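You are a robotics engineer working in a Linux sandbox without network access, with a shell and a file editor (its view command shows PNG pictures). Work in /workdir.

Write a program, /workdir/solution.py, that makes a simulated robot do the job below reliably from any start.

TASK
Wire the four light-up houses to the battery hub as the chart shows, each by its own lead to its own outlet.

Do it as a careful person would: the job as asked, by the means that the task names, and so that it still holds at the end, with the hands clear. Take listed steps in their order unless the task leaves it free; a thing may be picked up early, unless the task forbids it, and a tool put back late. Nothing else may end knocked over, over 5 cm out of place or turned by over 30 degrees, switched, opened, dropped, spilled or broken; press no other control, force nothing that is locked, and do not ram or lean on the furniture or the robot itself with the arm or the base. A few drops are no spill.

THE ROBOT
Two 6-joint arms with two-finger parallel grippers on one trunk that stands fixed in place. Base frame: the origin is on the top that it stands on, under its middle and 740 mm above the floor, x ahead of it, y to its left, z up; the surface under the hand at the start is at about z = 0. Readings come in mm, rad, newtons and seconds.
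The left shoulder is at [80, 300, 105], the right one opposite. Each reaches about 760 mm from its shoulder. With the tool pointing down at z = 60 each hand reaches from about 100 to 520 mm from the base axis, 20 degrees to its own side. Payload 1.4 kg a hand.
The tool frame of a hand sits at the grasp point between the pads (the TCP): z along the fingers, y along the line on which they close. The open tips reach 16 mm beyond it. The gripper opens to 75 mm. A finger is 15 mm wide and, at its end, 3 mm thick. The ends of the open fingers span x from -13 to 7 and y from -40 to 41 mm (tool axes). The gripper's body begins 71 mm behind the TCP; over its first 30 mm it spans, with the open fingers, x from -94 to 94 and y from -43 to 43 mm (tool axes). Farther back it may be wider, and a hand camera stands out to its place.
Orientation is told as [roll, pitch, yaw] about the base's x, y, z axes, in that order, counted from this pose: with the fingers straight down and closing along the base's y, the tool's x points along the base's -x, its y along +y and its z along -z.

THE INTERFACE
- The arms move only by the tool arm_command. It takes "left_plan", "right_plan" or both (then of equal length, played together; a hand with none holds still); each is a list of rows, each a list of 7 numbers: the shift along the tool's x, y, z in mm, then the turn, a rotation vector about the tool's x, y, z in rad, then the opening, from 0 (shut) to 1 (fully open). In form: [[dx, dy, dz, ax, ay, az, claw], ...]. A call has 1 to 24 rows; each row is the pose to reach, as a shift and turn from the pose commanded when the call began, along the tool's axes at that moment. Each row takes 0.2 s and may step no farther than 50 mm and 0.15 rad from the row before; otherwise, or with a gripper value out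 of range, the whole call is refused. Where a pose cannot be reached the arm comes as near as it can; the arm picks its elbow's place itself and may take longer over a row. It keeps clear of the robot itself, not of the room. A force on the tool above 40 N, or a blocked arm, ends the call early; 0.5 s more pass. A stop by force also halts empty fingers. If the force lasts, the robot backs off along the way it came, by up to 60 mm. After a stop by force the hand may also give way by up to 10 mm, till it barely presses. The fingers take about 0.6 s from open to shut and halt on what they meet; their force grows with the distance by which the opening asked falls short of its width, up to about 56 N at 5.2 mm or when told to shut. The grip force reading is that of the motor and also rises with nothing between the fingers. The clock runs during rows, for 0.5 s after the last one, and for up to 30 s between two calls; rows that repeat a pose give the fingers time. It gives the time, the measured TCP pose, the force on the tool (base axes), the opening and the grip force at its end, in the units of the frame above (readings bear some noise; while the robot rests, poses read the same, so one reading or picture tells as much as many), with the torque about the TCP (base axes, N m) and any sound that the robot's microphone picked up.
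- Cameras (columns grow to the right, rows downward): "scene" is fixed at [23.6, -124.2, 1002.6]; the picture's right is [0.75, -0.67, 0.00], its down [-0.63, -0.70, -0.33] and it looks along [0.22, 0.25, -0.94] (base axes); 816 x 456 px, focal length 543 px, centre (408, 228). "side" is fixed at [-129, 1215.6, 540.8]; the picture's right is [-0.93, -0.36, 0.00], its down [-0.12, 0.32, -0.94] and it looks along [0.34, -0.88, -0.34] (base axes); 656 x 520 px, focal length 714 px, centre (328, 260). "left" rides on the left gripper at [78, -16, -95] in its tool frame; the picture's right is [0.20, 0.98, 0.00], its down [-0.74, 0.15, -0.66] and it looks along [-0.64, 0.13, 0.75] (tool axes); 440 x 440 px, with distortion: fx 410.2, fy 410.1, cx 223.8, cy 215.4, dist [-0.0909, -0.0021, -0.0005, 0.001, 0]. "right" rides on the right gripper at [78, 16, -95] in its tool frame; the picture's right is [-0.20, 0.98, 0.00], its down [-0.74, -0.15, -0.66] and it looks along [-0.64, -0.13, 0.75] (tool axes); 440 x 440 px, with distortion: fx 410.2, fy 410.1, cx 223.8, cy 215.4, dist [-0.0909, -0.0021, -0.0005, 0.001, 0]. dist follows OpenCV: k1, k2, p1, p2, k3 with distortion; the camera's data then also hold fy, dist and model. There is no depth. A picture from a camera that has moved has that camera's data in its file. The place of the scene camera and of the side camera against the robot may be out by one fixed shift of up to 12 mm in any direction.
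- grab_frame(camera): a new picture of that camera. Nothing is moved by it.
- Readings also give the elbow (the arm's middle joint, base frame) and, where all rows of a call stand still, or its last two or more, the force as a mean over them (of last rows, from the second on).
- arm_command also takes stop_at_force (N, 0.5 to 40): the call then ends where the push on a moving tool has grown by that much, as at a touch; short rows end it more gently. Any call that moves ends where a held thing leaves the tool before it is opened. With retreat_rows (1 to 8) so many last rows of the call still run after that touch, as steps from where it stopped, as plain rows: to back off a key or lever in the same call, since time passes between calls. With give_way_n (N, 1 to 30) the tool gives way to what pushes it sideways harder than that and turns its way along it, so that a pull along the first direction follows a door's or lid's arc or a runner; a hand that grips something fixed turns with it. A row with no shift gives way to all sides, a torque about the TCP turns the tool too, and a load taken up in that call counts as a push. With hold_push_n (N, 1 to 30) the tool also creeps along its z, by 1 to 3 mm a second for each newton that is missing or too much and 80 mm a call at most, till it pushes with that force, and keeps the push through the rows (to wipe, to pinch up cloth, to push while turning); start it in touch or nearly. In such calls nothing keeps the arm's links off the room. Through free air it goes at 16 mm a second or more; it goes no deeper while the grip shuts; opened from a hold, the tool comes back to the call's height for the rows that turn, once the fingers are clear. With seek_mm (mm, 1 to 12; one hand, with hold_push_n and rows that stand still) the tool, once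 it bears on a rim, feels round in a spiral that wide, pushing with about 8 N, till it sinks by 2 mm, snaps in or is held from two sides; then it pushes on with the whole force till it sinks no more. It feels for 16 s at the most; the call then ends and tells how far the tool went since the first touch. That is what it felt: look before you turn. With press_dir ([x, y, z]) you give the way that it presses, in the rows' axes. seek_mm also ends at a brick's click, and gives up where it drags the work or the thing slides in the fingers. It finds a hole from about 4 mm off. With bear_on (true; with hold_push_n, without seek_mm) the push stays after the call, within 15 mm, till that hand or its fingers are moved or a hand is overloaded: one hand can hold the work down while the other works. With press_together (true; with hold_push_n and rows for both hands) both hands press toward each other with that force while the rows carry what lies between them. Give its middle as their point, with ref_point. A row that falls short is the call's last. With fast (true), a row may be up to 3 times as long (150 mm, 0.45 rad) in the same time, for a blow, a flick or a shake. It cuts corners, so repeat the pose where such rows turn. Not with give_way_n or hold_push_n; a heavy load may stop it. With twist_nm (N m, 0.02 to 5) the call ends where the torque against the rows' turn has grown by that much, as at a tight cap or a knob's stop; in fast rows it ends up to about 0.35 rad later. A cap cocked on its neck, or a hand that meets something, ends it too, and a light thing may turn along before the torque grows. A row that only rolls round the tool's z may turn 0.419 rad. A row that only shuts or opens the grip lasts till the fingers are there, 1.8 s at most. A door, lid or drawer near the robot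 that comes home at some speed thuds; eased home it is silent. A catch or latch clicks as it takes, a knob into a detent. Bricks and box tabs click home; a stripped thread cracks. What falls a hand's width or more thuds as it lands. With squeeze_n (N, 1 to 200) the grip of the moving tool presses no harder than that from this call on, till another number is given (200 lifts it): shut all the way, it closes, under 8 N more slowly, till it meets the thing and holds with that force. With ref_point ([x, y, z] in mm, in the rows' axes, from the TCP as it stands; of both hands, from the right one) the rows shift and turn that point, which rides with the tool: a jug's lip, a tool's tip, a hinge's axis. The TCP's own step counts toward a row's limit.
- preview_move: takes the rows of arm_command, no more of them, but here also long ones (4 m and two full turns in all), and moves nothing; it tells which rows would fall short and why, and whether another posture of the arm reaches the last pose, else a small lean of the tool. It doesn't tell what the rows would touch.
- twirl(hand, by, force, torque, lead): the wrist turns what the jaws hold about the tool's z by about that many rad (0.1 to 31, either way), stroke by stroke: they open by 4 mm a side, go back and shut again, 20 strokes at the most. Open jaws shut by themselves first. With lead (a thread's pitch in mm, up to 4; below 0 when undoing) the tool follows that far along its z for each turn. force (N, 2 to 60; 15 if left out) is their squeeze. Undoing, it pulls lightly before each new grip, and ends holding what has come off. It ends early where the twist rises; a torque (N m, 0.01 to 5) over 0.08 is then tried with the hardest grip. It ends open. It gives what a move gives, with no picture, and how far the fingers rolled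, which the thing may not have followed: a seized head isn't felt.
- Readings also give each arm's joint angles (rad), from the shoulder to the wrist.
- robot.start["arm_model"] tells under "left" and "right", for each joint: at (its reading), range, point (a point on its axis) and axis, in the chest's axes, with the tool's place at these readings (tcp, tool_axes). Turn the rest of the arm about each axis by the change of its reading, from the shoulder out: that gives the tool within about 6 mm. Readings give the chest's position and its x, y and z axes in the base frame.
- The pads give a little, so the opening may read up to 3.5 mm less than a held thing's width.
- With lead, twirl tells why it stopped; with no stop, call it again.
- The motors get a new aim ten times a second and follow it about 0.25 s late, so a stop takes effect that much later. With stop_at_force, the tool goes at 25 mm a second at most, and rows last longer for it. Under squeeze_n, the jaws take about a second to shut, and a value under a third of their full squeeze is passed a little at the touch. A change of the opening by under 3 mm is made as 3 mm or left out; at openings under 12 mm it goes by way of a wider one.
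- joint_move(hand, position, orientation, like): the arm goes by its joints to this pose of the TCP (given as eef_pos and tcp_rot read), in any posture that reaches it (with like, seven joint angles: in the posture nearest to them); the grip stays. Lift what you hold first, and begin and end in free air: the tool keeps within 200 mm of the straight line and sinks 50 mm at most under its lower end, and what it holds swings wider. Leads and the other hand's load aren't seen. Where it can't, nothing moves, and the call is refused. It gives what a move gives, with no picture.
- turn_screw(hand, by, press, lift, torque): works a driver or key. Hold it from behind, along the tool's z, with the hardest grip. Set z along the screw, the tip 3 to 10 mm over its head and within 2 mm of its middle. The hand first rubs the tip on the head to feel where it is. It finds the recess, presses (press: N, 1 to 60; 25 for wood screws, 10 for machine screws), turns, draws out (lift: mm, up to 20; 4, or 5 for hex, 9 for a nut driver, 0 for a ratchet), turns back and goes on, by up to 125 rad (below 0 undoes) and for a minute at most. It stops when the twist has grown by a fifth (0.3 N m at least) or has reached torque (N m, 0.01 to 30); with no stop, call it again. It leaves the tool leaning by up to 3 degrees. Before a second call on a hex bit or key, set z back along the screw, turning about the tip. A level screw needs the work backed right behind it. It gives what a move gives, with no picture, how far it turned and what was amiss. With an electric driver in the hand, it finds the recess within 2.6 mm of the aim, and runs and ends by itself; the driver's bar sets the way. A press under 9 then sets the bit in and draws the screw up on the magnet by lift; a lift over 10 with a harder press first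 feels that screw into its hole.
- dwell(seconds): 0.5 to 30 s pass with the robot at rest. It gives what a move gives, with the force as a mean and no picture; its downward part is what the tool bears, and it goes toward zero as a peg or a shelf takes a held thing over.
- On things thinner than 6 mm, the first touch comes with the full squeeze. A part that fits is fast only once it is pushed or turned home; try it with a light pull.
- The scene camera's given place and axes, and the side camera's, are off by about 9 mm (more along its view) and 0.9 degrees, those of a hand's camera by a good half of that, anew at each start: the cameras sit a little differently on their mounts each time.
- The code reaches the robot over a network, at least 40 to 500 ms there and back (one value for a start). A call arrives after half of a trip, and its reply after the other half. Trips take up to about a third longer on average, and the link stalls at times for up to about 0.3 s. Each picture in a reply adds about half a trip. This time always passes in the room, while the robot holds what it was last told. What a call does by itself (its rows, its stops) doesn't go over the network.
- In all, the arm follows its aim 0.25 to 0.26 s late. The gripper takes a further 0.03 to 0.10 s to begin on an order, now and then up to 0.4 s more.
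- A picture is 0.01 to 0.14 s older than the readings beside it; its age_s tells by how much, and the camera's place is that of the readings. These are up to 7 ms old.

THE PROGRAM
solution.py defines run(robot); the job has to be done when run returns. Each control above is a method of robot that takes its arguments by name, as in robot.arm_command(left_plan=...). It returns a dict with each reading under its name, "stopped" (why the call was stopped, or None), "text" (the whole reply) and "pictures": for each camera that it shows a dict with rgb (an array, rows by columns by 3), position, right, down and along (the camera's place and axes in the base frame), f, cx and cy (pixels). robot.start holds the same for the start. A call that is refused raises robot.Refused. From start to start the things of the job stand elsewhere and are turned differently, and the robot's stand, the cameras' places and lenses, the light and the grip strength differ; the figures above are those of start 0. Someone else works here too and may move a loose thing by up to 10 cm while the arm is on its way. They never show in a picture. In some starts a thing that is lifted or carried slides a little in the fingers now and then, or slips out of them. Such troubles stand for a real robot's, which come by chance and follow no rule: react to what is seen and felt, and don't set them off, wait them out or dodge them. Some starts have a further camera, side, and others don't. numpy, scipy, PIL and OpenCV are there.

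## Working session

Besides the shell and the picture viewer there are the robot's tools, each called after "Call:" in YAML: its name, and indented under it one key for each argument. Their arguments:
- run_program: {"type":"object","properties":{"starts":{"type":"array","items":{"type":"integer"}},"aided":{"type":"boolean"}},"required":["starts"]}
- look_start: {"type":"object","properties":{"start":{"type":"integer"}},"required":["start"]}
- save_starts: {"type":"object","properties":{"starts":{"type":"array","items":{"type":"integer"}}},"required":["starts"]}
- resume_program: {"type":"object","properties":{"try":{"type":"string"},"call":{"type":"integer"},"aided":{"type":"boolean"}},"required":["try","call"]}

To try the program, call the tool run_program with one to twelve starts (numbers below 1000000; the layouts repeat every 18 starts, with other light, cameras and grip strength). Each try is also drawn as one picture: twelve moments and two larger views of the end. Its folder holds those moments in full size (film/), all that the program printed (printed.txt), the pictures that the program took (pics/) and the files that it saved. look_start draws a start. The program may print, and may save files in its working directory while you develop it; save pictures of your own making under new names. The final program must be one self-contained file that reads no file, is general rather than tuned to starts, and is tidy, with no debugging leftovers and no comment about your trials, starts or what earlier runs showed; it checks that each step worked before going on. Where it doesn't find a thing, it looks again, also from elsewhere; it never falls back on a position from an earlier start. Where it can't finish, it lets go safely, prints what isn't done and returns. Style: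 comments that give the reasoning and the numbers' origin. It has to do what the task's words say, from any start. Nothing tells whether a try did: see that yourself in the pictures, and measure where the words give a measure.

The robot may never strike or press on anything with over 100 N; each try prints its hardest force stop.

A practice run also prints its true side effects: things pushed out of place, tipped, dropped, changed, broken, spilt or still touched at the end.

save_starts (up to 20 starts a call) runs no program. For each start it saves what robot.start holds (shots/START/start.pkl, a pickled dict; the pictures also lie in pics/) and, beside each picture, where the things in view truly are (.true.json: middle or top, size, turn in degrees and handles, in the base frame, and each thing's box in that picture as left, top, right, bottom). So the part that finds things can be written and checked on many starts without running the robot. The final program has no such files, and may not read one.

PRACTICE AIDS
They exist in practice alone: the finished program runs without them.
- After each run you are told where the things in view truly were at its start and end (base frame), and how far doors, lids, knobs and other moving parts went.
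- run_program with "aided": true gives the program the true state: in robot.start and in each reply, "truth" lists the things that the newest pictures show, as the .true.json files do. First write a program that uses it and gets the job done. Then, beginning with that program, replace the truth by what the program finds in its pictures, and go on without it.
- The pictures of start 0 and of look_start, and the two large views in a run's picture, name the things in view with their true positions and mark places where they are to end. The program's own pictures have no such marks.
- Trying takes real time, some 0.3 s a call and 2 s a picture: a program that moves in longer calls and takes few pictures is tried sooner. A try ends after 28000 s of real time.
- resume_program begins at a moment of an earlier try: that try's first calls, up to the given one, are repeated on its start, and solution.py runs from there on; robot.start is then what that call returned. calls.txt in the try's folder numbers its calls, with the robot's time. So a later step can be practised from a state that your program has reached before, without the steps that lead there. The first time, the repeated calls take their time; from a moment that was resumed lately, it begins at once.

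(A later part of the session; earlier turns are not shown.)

```bash
cd /workdir && cat parts/b_view.py parts/c_shapes.py
```

```text
# ---------------------------------------------------------------- pictures

def sample(image, uv):
    """The image's values at the pixel places uv (any shape, last axis 2)."""
    uv = np.asarray(uv, np.float32)
    grid = uv.reshape(-1, uv.shape[-2] if uv.ndim > 1 else 1, 2)
    out = cv2.remap(image, grid[..., 0], grid[..., 1], cv2.INTER_LINEAR,
                    borderMode=cv2.BORDER_CONSTANT, borderValue=0)
    return out.reshape(uv.shape[:-1] + image.shape[2:])


def ramp(value, low, high):
    return np.clip((value - low) / (high - low), 0, 1)


def camera_pose(picture):
    u, _, v = np.linalg.svd(np.array([picture[k] for k in ("right", "down", "along")], float))
    return Pose(picture["position"], (u @ v).T)


class View:
    """One picture with its camera; colours are told against the green table,
    which takes out each camera's brightness and colour cast."""

    def __init__(self, picture, pose=None):
        self.pose = pose or camera_pose(picture)
        self.f = np.array([picture["f"], picture.get("fy", picture["f"])], float)
        self.c = np.array([picture["cx"], picture["cy"]], float) - 0.5
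        self.dist = np.array(picture.get("dist", np.zeros(5)), float)
        self.rgb = np.asarray(picture["rgb"], np.float32)[..., :3]
        self.free = np.zeros(self.rgb.shape[:2], np.float32)    # 0 where hidden
        self.free[2:-2, 2:-2] = 1
        log = np.log(cv2.GaussianBlur(self.rgb, (0, 0), 0.8) + 4)
        red, blue, light = log[..., 0] - log[..., 1], log[..., 2] - log[..., 1], log[..., 1]
        # The table is the commonest mid-bright colour that lacks red.
        table = (red > -0.3) & (red < -0.045) & (abs(blue + 0.04) < 0.13) & (light > 4.1)
        grid = np.moveaxis(np.mgrid[:table.shape[1]:20, :table.shape[0]:20], 0, -1)
        table &= cv2.resize(self.on_level(grid, 0)[..., 0].T, table.shape[::-1]) < 500      # not the wall behind it
        if table.sum() > 500:
            tone = [np.median(v[table]) for v in (red, blue, light)]
        else:
            tone = [-0.1, -0.04, 4.8]
        self.red, self.blue, self.light = red - tone[0], blue - tone[1], light - tone[2]
        self.rgb = self.rgb * np.float32(125 / np.exp(tone[2]))
        self.maps, self.slopes = {}, None       # worked out when first needed
        # Of a hand's view: the arm, its joint angles, the tool's pose, and the view with the fingers not hidden.
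        self.arm = self.q = self.tool = self.whole = None

    def project(self, points):
        local = (np.asarray(points, float) - self.pose.p) @ self.pose.R
        depth = np.maximum(local[..., 2], 1)
        x, y = local[..., 0] / depth, local[..., 1] / depth
        k1, k2, p1, p2, k3 = self.dist
        r = np.minimum(x * x + y * y, 1.5)
        gain = 1 + r * (k1 + r * (k2 + r * k3))
        return np.stack([x * gain + 2 * p1 * x * y + p2 * (r + 2 * x * x),
                         y * gain + 2 * p2 * x * y + p1 * (r + 2 * y * y)], -1) * self.f + self.c

    def ray(self, uv):
        lens = np.array([[self.f[0], 0, self.c[0]], [0, self.f[1], self.c[1]], [0, 0, 1]])
        flat = cv2.undistortPoints(np.asarray(uv, float).reshape(-1, 1, 2), lens, self.dist)[:, 0]
        return (np.c_[flat, np.ones(len(flat))] @ self.pose.R.T).reshape(np.shape(uv)[:-1] + (3,))

    def on_level(self, uv, z):
        """Where the rays through uv meet the height z."""
        ray = self.ray(uv)
        return self.pose.p + ray * (z - self.pose.p[2]) / np.minimum(ray[..., 2:], -0.02)

    def scale(self, point):
        """Pixels per mm at a point."""
        return self.f[0] / max((point - self.pose.p) @ self.pose.R[:, 2], 1)

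    def sees(self, points):
        return sample(self.free, self.project(points)) > 0.9

    def hiding(self, parts, margin):
        """This view without what lies behind these convex parts."""
        view = copy.copy(self)
        view.free, view.slopes = self.free.copy(), None
        for part in parts:
            hull = cv2.convexHull(np.clip(self.project(part), -3000, 3000).round().astype(np.int32))
            cv2.fillConvexPoly(view.free, hull, 0)
            cv2.polylines(view.free, [hull], True, 0, 2 * margin)
        return view

    def strands(self, colour):
        """The likeness for cords. The table may look white in the hand's shadow, but
        a white cord is lighter than what lies round it."""
        if colour != "white":
            return self.likeness(colour)
        if "strands" not in self.maps:
            self.maps["strands"] = self.likeness(colour) * ramp(self.light - cv2.blur(self.light, (41, 41)), 0.03, 0.15)
        return self.maps["strands"]

    def likeness(self, colour):
        """0 to 1 for each pixel. In logs against the table, (red, blue) is about
        (1.2, -0.1) for red, (0.35, -1.3) for yellow, (-0.4, 0.6) for blue and
        (0.15, 0) for white, in light and in shade."""
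        if colour not in self.maps:
            red, blue, light = self.red, self.blue, self.light
            if colour == "red":
                like = ramp(red, 0.4, 0.8) * ramp(blue, -0.9, -0.6)
            elif colour == "yellow":
                like = ramp(blue, -0.4, -0.8) * ramp(red, 0.9, 0.7)
            elif colour == "blue":
                like = ramp(blue, 0.18, 0.4) * ramp(red, 0.05, -0.1)
            else:
                like = (ramp(red + 0.12 * np.clip(light, 0, 1), 0.04, 0.11) * ramp(red, 0.42, 0.3)
                        * ramp(abs(blue), 0.28, 0.17) * ramp(light, -0.6, -0.35))
            self.maps[colour] = like.astype(np.float32)
        return self.maps[colour]


# ---------------------------------------------------------------- fitting a shape to edges
# A shape gives, for a view and a pose, groups of (points in its own frame,
# their normals in the picture, a scorer). A scorer rates each step of the
# profiles that run along the normals, half a pixel apart.

def slope(profile, order=1):
    return gaussian_filter1d(profile, 1.4, axis=1, order=order, mode="nearest") * 2 ** order


def contrast(view, uv):
    return np.linalg.norm(slope(sample(view.rgb, uv)), axis=2) / 1.7


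def darker(view, uv):
    change = slope(sample(view.rgb, uv))
    return np.linalg.norm(change, axis=2) / 1.7 * (change @ [1, 0.5, 0.5] < 0)


def thin_line(view, uv):
    return np.maximum(-slope(sample(view.rgb, uv).mean(axis=2), 2), 0)


def leaving(colour):
    """Scores edges at which this colour ends."""
    def scorer(view, uv):
        like = sample(view.likeness(colour), uv)
        drop = -gaussian_filter1d(like, 3.0, axis=1, order=1, mode="nearest") * 7.5
        return contrast(view, uv) * ramp(drop, 0.05, 0.6)
    return scorer


def bounding(colour):
    """Scores any edge, but rather one that has this colour on its inner side:
    in the hand's shadow a plug may lose its colour."""
    def scorer(view, uv):
        like = sample(view.likeness(colour), uv)
        inner, outer = (like[:, np.clip(np.arange(like.shape[1]) + k, 0, like.shape[1] - 1)] for k in (-5, 5))
        return contrast(view, uv) * (0.4 + 0.3 * inner + 0.5 * ramp(inner - outer, 0, 0.6))
    return scorer


class Lines:
    """Printed or moulded edges: segments (from, to, a direction to the dark side)."""

    def __init__(self, segments, scorer=darker, gap=1.5):
        rows = []
        for a, b, dark in segments:
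            a, b = np.array(a, float), np.array(b, float)
            count = max(1, round(norm(b - a) / gap))
            rows += [(a + (b - a) * (k + 0.5) / count, (b - a) / norm(b - a), dark) for k in range(count)]
        self.points, self.along, self.dark = (np.array(v, float) for v in zip(*rows))
        self.scorer = scorer

    def __call__(self, view, pose):
        uv, ahead, aside = (view.project(pose.at(self.points + 0.2 * v)) for v in (0, self.along, self.dark))
        normal = (ahead - uv)[:, ::-1] * [1, -1]
        normal /= np.linalg.norm(normal, axis=1, keepdims=True) + 1e-9
        normal *= np.sign(((aside - uv) * normal).sum(axis=1, keepdims=True))
        return self.points, normal, self.scorer


def loop(corners, facing):
    """The segments of a closed outline, light inside if it runs anticlockwise
    as seen from the side that it faces."""
    corners = np.asarray(corners, float)
    return [(a, b, np.cross(b - a, facing) / norm(b - a)) for a, b in zip(corners, np.roll(corners, -1, axis=0))]


def silhouette(view, pose, part, gap=2.5, behind=()):
    """Points and normals along the outline of a convex part, without those
    that fall on the parts named in behind."""
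    def hull(vertices):
        uv = view.project(pose.at(vertices)).astype(np.float32)
        order = cv2.convexHull(uv, returnPoints=False)[:, 0]
        order = np.r_[order, order[0]]
        return uv[order].astype(float), vertices[order]

    def normals(uv):
        normal = np.diff(uv, axis=0)[:, ::-1] * [1, -1]
        return normal / (np.linalg.norm(normal, axis=1, keepdims=True) + 1e-9)

    uv, vertices = hull(part)
    length = np.r_[0, np.cumsum(np.linalg.norm(np.diff(uv, axis=0), axis=1) + 1e-9)]
    steps = np.arange(length[-1] * 1e-4, length[-1], max(gap, length[-1] / 400))
    side = np.searchsorted(length, steps) - 1
    share = ((steps - length[side]) / np.diff(length)[side])[:, None]
    points = vertices[side] + share * (vertices[side + 1] - vertices[side])
    places = uv[side] + share * (uv[side + 1] - uv[side])
    keep = np.ones(len(steps), bool)
    for other in behind:
        rim = hull(other)[0]
        out = normals(rim)
        keep &= (places @ out.T - (rim[:-1] * out).sum(axis=1)).max(axis=1) > 1.5
    return points[keep], normals(uv)[side][keep]


def find_edges(view, groups, pose, reach):
    """For each visible point of a shape: the best edge within reach pixels."""
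    steps = np.arange(-reach - 3, reach + 3.1, 0.5)
    found = []
    for number, (points, normal, scorer) in enumerate(groups):
        uv = view.project(pose.at(points))
        seen = sample(view.free, uv) > 0.9 if len(uv) else np.zeros(0, bool)
        if not seen.any():
            continue
        points, normal, uv = points[seen], normal[seen], uv[seen]
        path = uv[:, None] + steps[:, None] * normal[:, None]
        beside = 0.6 * normal[:, None, ::-1] * [1, -1]
        score = (scorer(view, path + beside) + scorer(view, path - beside)) / 2
        peak = (score >= np.roll(score, 1, 1)) & (score >= np.roll(score, -1, 1)) & (abs(steps) <= reach)
        rating = np.sqrt(score) * peak * sample(view.free, path) * np.exp(-0.5 * (steps / reach) ** 2)
        rows, best = np.arange(len(uv)), rating.argmax(axis=1).clip(1, len(steps) - 2)
        a, b, c = (score[rows, best + k] for k in (-1, 0, 1))
        offset = steps[best] + 0.5 * np.clip((a - c) / (2 * (a - 2 * b + c) - 1e-9), -1, 1)
        # Grain makes slopes of up to 2 grey levels a pixel.
        trust = ramp(b, 1.5, 5) * (rating[rows, best] > 0)
        found.append((points, normal, uv + offset[:, None] * normal, trust, np.full(len(uv), number)))
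    return [np.concatenate(v) for v in zip(*found)] if found else None


class Fit:
    """A fitted pose. count: visible points; support: the share of them that lie
    on an edge; shares: the same for each group; spread: the pose's covariance."""

    def __init__(self, pose, count=0, support=0.0, shares=None, spread=None):
        self.pose, self.count, self.support = pose, count, support
        self.shares, self.spread = shares or {}, spread
        # Of a loose plug: its merit from 0 to 1, its pose end for end, and how much worse that fits.
        self.rating, self.reverse, self.sureness = 0.0, None, 0.0


def spread_of(errors, axes=np.eye(3)):
    """The covariance of a pose with these standard errors (3 shifts, 3 turns)."""
    frame = np.kron(np.eye(2), axes)
    return frame @ np.diag(np.square(errors)) @ frame.T


def fit_shape(view, shape, guess, spread, reaches=(6, 4, 3, 2, 2), begin=None):
    """Robust least squares on the edges, weighed against a guess and its spread."""
    prior = np.linalg.inv(spread)
    pose = begin or guess
    for reach in reaches:
        found = find_edges(view, shape(view, pose), pose, reach)
        if found is None:
            return Fit(guess)
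        points, normal, target, trust, group = found
        for _ in range(4):
            world = pose.at(points)
            uv = view.project(world)
            miss = ((uv - target) * normal).sum(axis=1)
            gain = np.stack([((view.project(world + 0.1 * e) - uv) * normal).sum(axis=1) / 0.1
                             for e in (X, Y, Z)], axis=1)
            gain = np.c_[gain, np.cross(world - pose.p, gain)]
            # Neighbouring points err alike, so each counts as if 0.7 px off.
            weight = trust / (1 + (miss / (0.3 * reach)) ** 2) / 0.7 ** 2
            info = gain.T @ (gain * weight[:, None]) + prior
            astray = np.r_[pose.p - guess.p, rotvec(pose.R @ guess.R.T)]
            step = -np.linalg.solve(info, gain.T @ (weight * miss) + prior @ astray)
            pose = Pose(pose.p + step[:3], rot(step[3:]) @ pose.R)
    good = trust * (abs(miss) < 1.0)
    shares = {int(g): float(good[group == g].mean()) for g in np.unique(group)}
    return Fit(pose, len(good), float(good.mean()), shares, np.linalg.inv(info))


def slide(view, shape, pose, radius, step=2):
    """Slides a shape's light-to-dark edges over the picture by up to radius
    pixels. Gives the best score and the shift in pixels."""
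    if view.slopes is None:
        grey = cv2.GaussianBlur(np.log(view.rgb @ np.float32([0.6, 0.3, 0.1]) + 25), (0, 0), 1.3)
        dx, dy = cv2.Sobel(grey, -1, 1, 0) / 8, cv2.Sobel(grey, -1, 0, 1) / 8
        size = np.hypot(dx, dy) + 1e-6
        layers = []
        for angle in np.arange(12) * np.pi / 6:
            agree = ramp(-(dx * np.cos(angle) + dy * np.sin(angle)) / size, 0.6, 0.9)
            layer = (ramp(size, 0.008, 0.04) * agree * view.free).astype(np.float32)
            layers.append(np.pad(cv2.GaussianBlur(cv2.dilate(layer, np.ones((3, 3))), (0, 0), 1.0), 1))
        view.slopes = np.array(layers)
    layers = view.slopes
    groups = [g for g in shape(view, pose) if g[2] is not thin_line]
    points, normal = (np.concatenate([g[k] for g in groups]) for k in (0, 1))
    every = max(1, len(points) // 150)
    uv = view.project(pose.at(points[::every])).round().astype(int) + 1
    layer = np.round(np.arctan2(normal[::every, 1], normal[::every, 0]) * 6 / np.pi).astype(int) % 12
    shifts = np.arange(-radius, radius + 1, step)
    cols = np.clip(uv[:, 0, None] + shifts, 0, layers.shape[2] - 1)
    rows = np.clip(uv[:, 1, None] + shifts, 0, layers.shape[1] - 1)
    score = layers[layer[:, None, None], rows[:, :, None], cols[:, None, :]].mean(axis=0)
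    row, col = np.unravel_index(score.argmax(), score.shape)
    return float(score[row, col]), np.array([shifts[col], shifts[row]], float)


# ---------------------------------------------------------------- the things' shapes
# All sizes were measured in hand-camera pictures, scaled by the plug's 15 mm.

def box(low, high):
    return np.array(list(itertools.product(*zip(low, high))), float)


def circle(centre, radius, count=16):
    """Round the x axis, anticlockwise as seen from -x."""
    angle = np.arange(count) * 2 * np.pi / count
    return np.c_[np.zeros(count), -np.cos(angle), np.sin(angle)] * radius + centre


def rounded_box(half, radius):
    ways = np.array([w for w in itertools.product(range(4), repeat=3) if max(w) == 3], float)
    ways /= np.linalg.norm(ways, axis=1, keepdims=True)
    return np.vstack([signs * (np.array(half) - radius + radius * ways) for signs in box([-1] * 3, [1] * 3)])


# A plug's frame lies in the middle of its body, x along the pin.
PLUG_HALF, PLUG_FRONT, PIN_TIP = 7.5, 14.0, 23.0
CORD_LENGTH = 470.0
# How far the pin is in. Its detent is met at 3 mm and gives way at 5.6 at the latest.
PIN_LENGTH, PIN_ENTERED, PIN_HOME = PIN_TIP - PLUG_FRONT, 1.8, 7.3
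PLUG_BODY = rounded_box((PLUG_FRONT, PLUG_HALF, PLUG_HALF), 3.1)
PLUG_PIN = np.vstack([circle(X * PLUG_FRONT, 2.6), circle(X * (PIN_TIP - 1.3), 2.6), circle(X * (PIN_TIP - 0.3), 2)])
PLUG_BOOT = np.vstack([circle(-X * PLUG_FRONT, 4.0), circle(-X * 23, 2.7)])


def plug_shape(colour, edge=leaving):
    """A loose plug: the outlines of its body, its boot and its metal pin."""
    def shape(view, pose):
        boot, normal = silhouette(view, pose, PLUG_BOOT, 2, [PLUG_BODY])
        flank = boot[:, 0] > -22.5      # the cord goes on from the boot's end
        return [(*silhouette(view, pose, PLUG_BODY, 2.5, [PLUG_BOOT, PLUG_PIN]), edge(colour)),
                (boot[flank], normal[flank], edge(colour)),
                (*silhouette(view, pose, PLUG_PIN, 1.5, [PLUG_BODY]), contrast)]
    return shape


def seated_shape(colour):
    """A plug in its socket; a plinth or the hub lies behind most of its outline."""
    def shape(view, pose):
        boot, normal = silhouette(view, pose, PLUG_BOOT, 2, [PLUG_BODY])
        flank = boot[:, 0] > -22.5
        return [(*silhouette(view, pose, PLUG_BODY, 2, [PLUG_BOOT]), bounding(colour)),
                (boot[flank], normal[flank], bounding(colour))]
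    return shape


def held_shape(colour, tool):
    """The outline of a plug's body between the fingers, but for what the finger
    on the camera's side hides."""
    def shape(view, pose):
        finger = min((tool.at(tip) for tip in finger_parts(14)[:2]), key=lambda tip: norm(tip[0] - view.pose.p))
        return [(*silhouette(view, pose, PLUG_BODY, 1.5, [PLUG_BOOT, pose.inv().at(finger)]), bounding(colour))]
    return shape


def finger_parts(width):
    """Both fingers in the tool's frame, each as a tip and a root: flat on the
    camera's side, wedge-shaped ahead and outside."""
    knee = [(7, 1, -11), (7, 7.6, -11), (-28.4, 0.8, -11), (-28.4, 3, -11)]
    tip = [(7, -0.1, 16), (7, 2.9, 16), (-2.8, -0.1, 16), (-10.7, 0.1, 10.8)]
    root = [(7, 22.8, -47.4), (1.8, 27.8, -54.7), (1.8, 2.7, -54.7), (-60, 1.7, -50), (-60, 8, -50)]
    return [(np.array(part + knee) + Y * width / 2) * [1, side, 1] for part in (tip, root) for side in (-1, 1)]


FINGER_RAILS = box((-50, -100, -80), (8, 100, -66))


def strung(corners, gap=9):
    """Points along a line through these corners."""
    corners = np.array(corners, float)
    return np.vstack([np.linspace(a, b, int(norm(b - a) / gap) + 2) for a, b in zip(corners, corners[1:])])


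def hand_points(mount, width):
    """Points on the edges of a hand, in its tool frame: the fingers with the
    beak that stands out ahead of them, the body, the wrist and the camera."""
    finger = strung([(-10, 5, -11), (-45, 28, -55), (-94, 28, -55), (-94, 0, -52), (-70, 8, -44), (-47, 5, -33),
                     (-10.7, 1, 10.8), (-2.8, 0, 16), (7, 2.9, 16), (7, 7.6, -11), (7, 22.8, -47), (2, 28, -55),
                     (-45, 28, -55)]) + Y * width / 2
    body = strung([(8, 0, -71), (8, 43, -71), (-94, 43, -71), (-94, 0, -71), (-80, 35, -130), (-140, 35, -130),
                   (-140, 35, -200), (-90, 45, -270), (-10, 45, -270), (-12, 35, -85)], 15)
    camera = np.vstack([mount.at(box((-13, -13, -26), (13, 13, 0))), strung([mount.p - 12 * Z, (-12, 0, -110)], 15)])
    return np.vstack([finger, finger * [1, -1, 1], body, body * [1, -1, 1], camera])


def finger_shape(width):
    parts = finger_parts(width)

    def shape(view, pose):
        groups = []
        for k, part in enumerate(parts):
            points, normal = silhouette(view, pose, part, 2, [parts[(k + 2) % 4]])
            groups.append((points[points[:, 2] > -32], -normal[points[:, 2] > -32], darker))
        return groups
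    return shape


# The digits printed on the hub and the chart, 100 high: x, y of their outlines.
DIGITS = {
    1: [[36, 0, 36, 15, 13, 15, 13, 100, -5, 100, -30, 84, -30, 68, -6, 83, -6, 15, -31, 15, -31, 0]],
    2: [[35, 0, 35, 16, -12, 16, -4, 26, 23, 50, 31, 63, 33, 71, 32, 82, 29, 89, 21, 96, 9, 101, -10, 101,
         -21, 96, -29, 89, -35, 73, -14, 72, -10, 82, 0, 86, 10, 82, 13, 71, 7, 60, -19, 36, -31, 22,
         -35, 14, -35, 0]],
    3: [[29, 9, 35, 23, 34, 34, 27, 46, 11, 51, 23, 56, 30, 64, 33, 75, 30, 86, 24, 94, 13, 100, -6, 101,
         -18, 98, -30, 89, -35, 74, -15, 73, -12, 81, -5, 85, 3, 85, 9, 82, 12, 74, 11, 67, 5, 60, -11, 59,
         -11, 43, 1, 42, 10, 39, 14, 33, 14, 25, 9, 17, 0, 15, -12, 18, -17, 29, -37, 27, -35, 19, -29, 8,
         -15, 0, 5, -1, 23, 4]],
    4: [[26, 20, 40, 20, 40, 35, 26, 35, 26, 100, 4, 100, -38, 35, -38, 20, 7, 20, 7, 0, 26, 0],
        [7, 35, -22, 35, 8, 82]],
}


def digit_outlines(digit, foot, up):
    """A digit that stands on foot and reads from -x; up is as long as it is high."""
    outlines = [np.reshape(outline, (-1, 2)) / 100 for outline in DIGITS[digit]]
    return [foot - np.outer(o[:, 0], Y * norm(up)) + np.outer(o[:, 1], up) for o in outlines]


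def digit_edges(digit, foot, up):
    return [s for o in digit_outlines(digit, foot, up) for s in loop(o, np.cross(-Y, up) / norm(up))]


# The frames of the hub and the houses lie on the table under the middle of the
# face with the sockets; x points into that face.
SOCKET_Z, FIXTURE_TOP = 32.0, 50.0
OUTLET_GAP, HUB_HALF, HUB_DEPTH = 40.0, 84.0, 68.0
PLINTH_HALF, PLINTH_DEPTH = 42.0, 84.0
FRONT_X, FRONT_HALF, EAVES_Z, RIDGE_Z = 49.8, 35.0, 112.0, 147.0


def outlet(number):
    return np.array([0, (2.5 - number) * OUTLET_GAP, SOCKET_Z])


HUB_LINES = [
    Lines([s for n in DIGITS for s in digit_edges(n, outlet(n) + [0, 0.3, -28.4], Z * 13.6)]),
    Lines([s for n in DIGITS for s in digit_edges(n, outlet(n) + [4.3, 0.1, 18], X * 28.9)], gap=3),
    Lines([s for n in DIGITS for s in loop(circle(outlet(n), 3.55, 24), -X)], thin_line)]


def hub_shape(view, pose):
    """The small digits, the large ones on top and the outlets' rings."""
    return [lines(view, pose) for lines in HUB_LINES]


def on_front(*corners):
    return [(FRONT_X, y, z) for y, z in corners]


PLINTH = box((0, -PLINTH_HALF, 1.5), (PLINTH_DEPTH, PLINTH_HALF, FIXTURE_TOP - 0.15))
HOUSE_LINES = [
    Lines(loop(circle(Z * SOCKET_Z, 3.3, 24)[::-1], -X), gap=0.8),
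    Lines([(*on_front((-FRONT_HALF, 49.85), (FRONT_HALF, 49.85)), Z)], gap=2.5),
    Lines(loop(on_front((-7.7, 50), (7.7, 50), (7.7, 83.1), (-7.7, 83.1)), -X)[1:]
          + loop(on_front((7.4, 102), (-7.4, 102), (-7.4, 116.6), (7.4, 116.6)), -X), gap=2.5)]


def house_shape(view, pose):
    """The socket, the foot of the house's front, its door and window, and the plinth."""
    points, normal = silhouette(view, pose, PLINTH, 4)
    near = points[:, 0] < 30     # farther back, neighbours and the chart lie behind it
    return [lines(view, pose) for lines in HOUSE_LINES] + [(points[near], normal[near], darker)]


# The chart's frame lies in its lowest number's square, x into the card, z up
# along it. The card leans back by 0.5 rad, about 210 mm behind the hub's face.
CHART_ROWS = np.outer(np.arange(4), Z * 50.0)
# The fields of a row: their middle's y and z, and their half sizes.
CHART_SQUARE, CHART_BAR = (0, 0, 24.8, 19.8), (107.1, -11.8, 73.9, 6.3)
CHART_NAME, CHART_ICON = (280, 0, 65, 19), (369, -7, 13, 12.5)


def patch(centre, y, z, half_y, half_z, count=2):
    """A grid of points over an upright rectangle."""
    return np.array([(0, y + a * half_y, z + b * half_z) for a in np.linspace(-1, 1, count)
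                     for b in np.linspace(-1, 1, count)]) + centre


CHART_LINES = [Lines([s for field in (CHART_SQUARE, CHART_BAR) for s in loop(patch(row, *field)[[0, 2, 3, 1]], -X)],
                     gap=6) for row in CHART_ROWS]
CHART_DIGITS = {n: Lines(digit_edges(n, Z * -16.3, Z * 33)) for n in DIGITS}


def chart_shape(view, pose):
    """Row by row, the dark square with the outlet's number and the bar in the lead's colour."""
    return [lines(view, pose) for lines in CHART_LINES]
```

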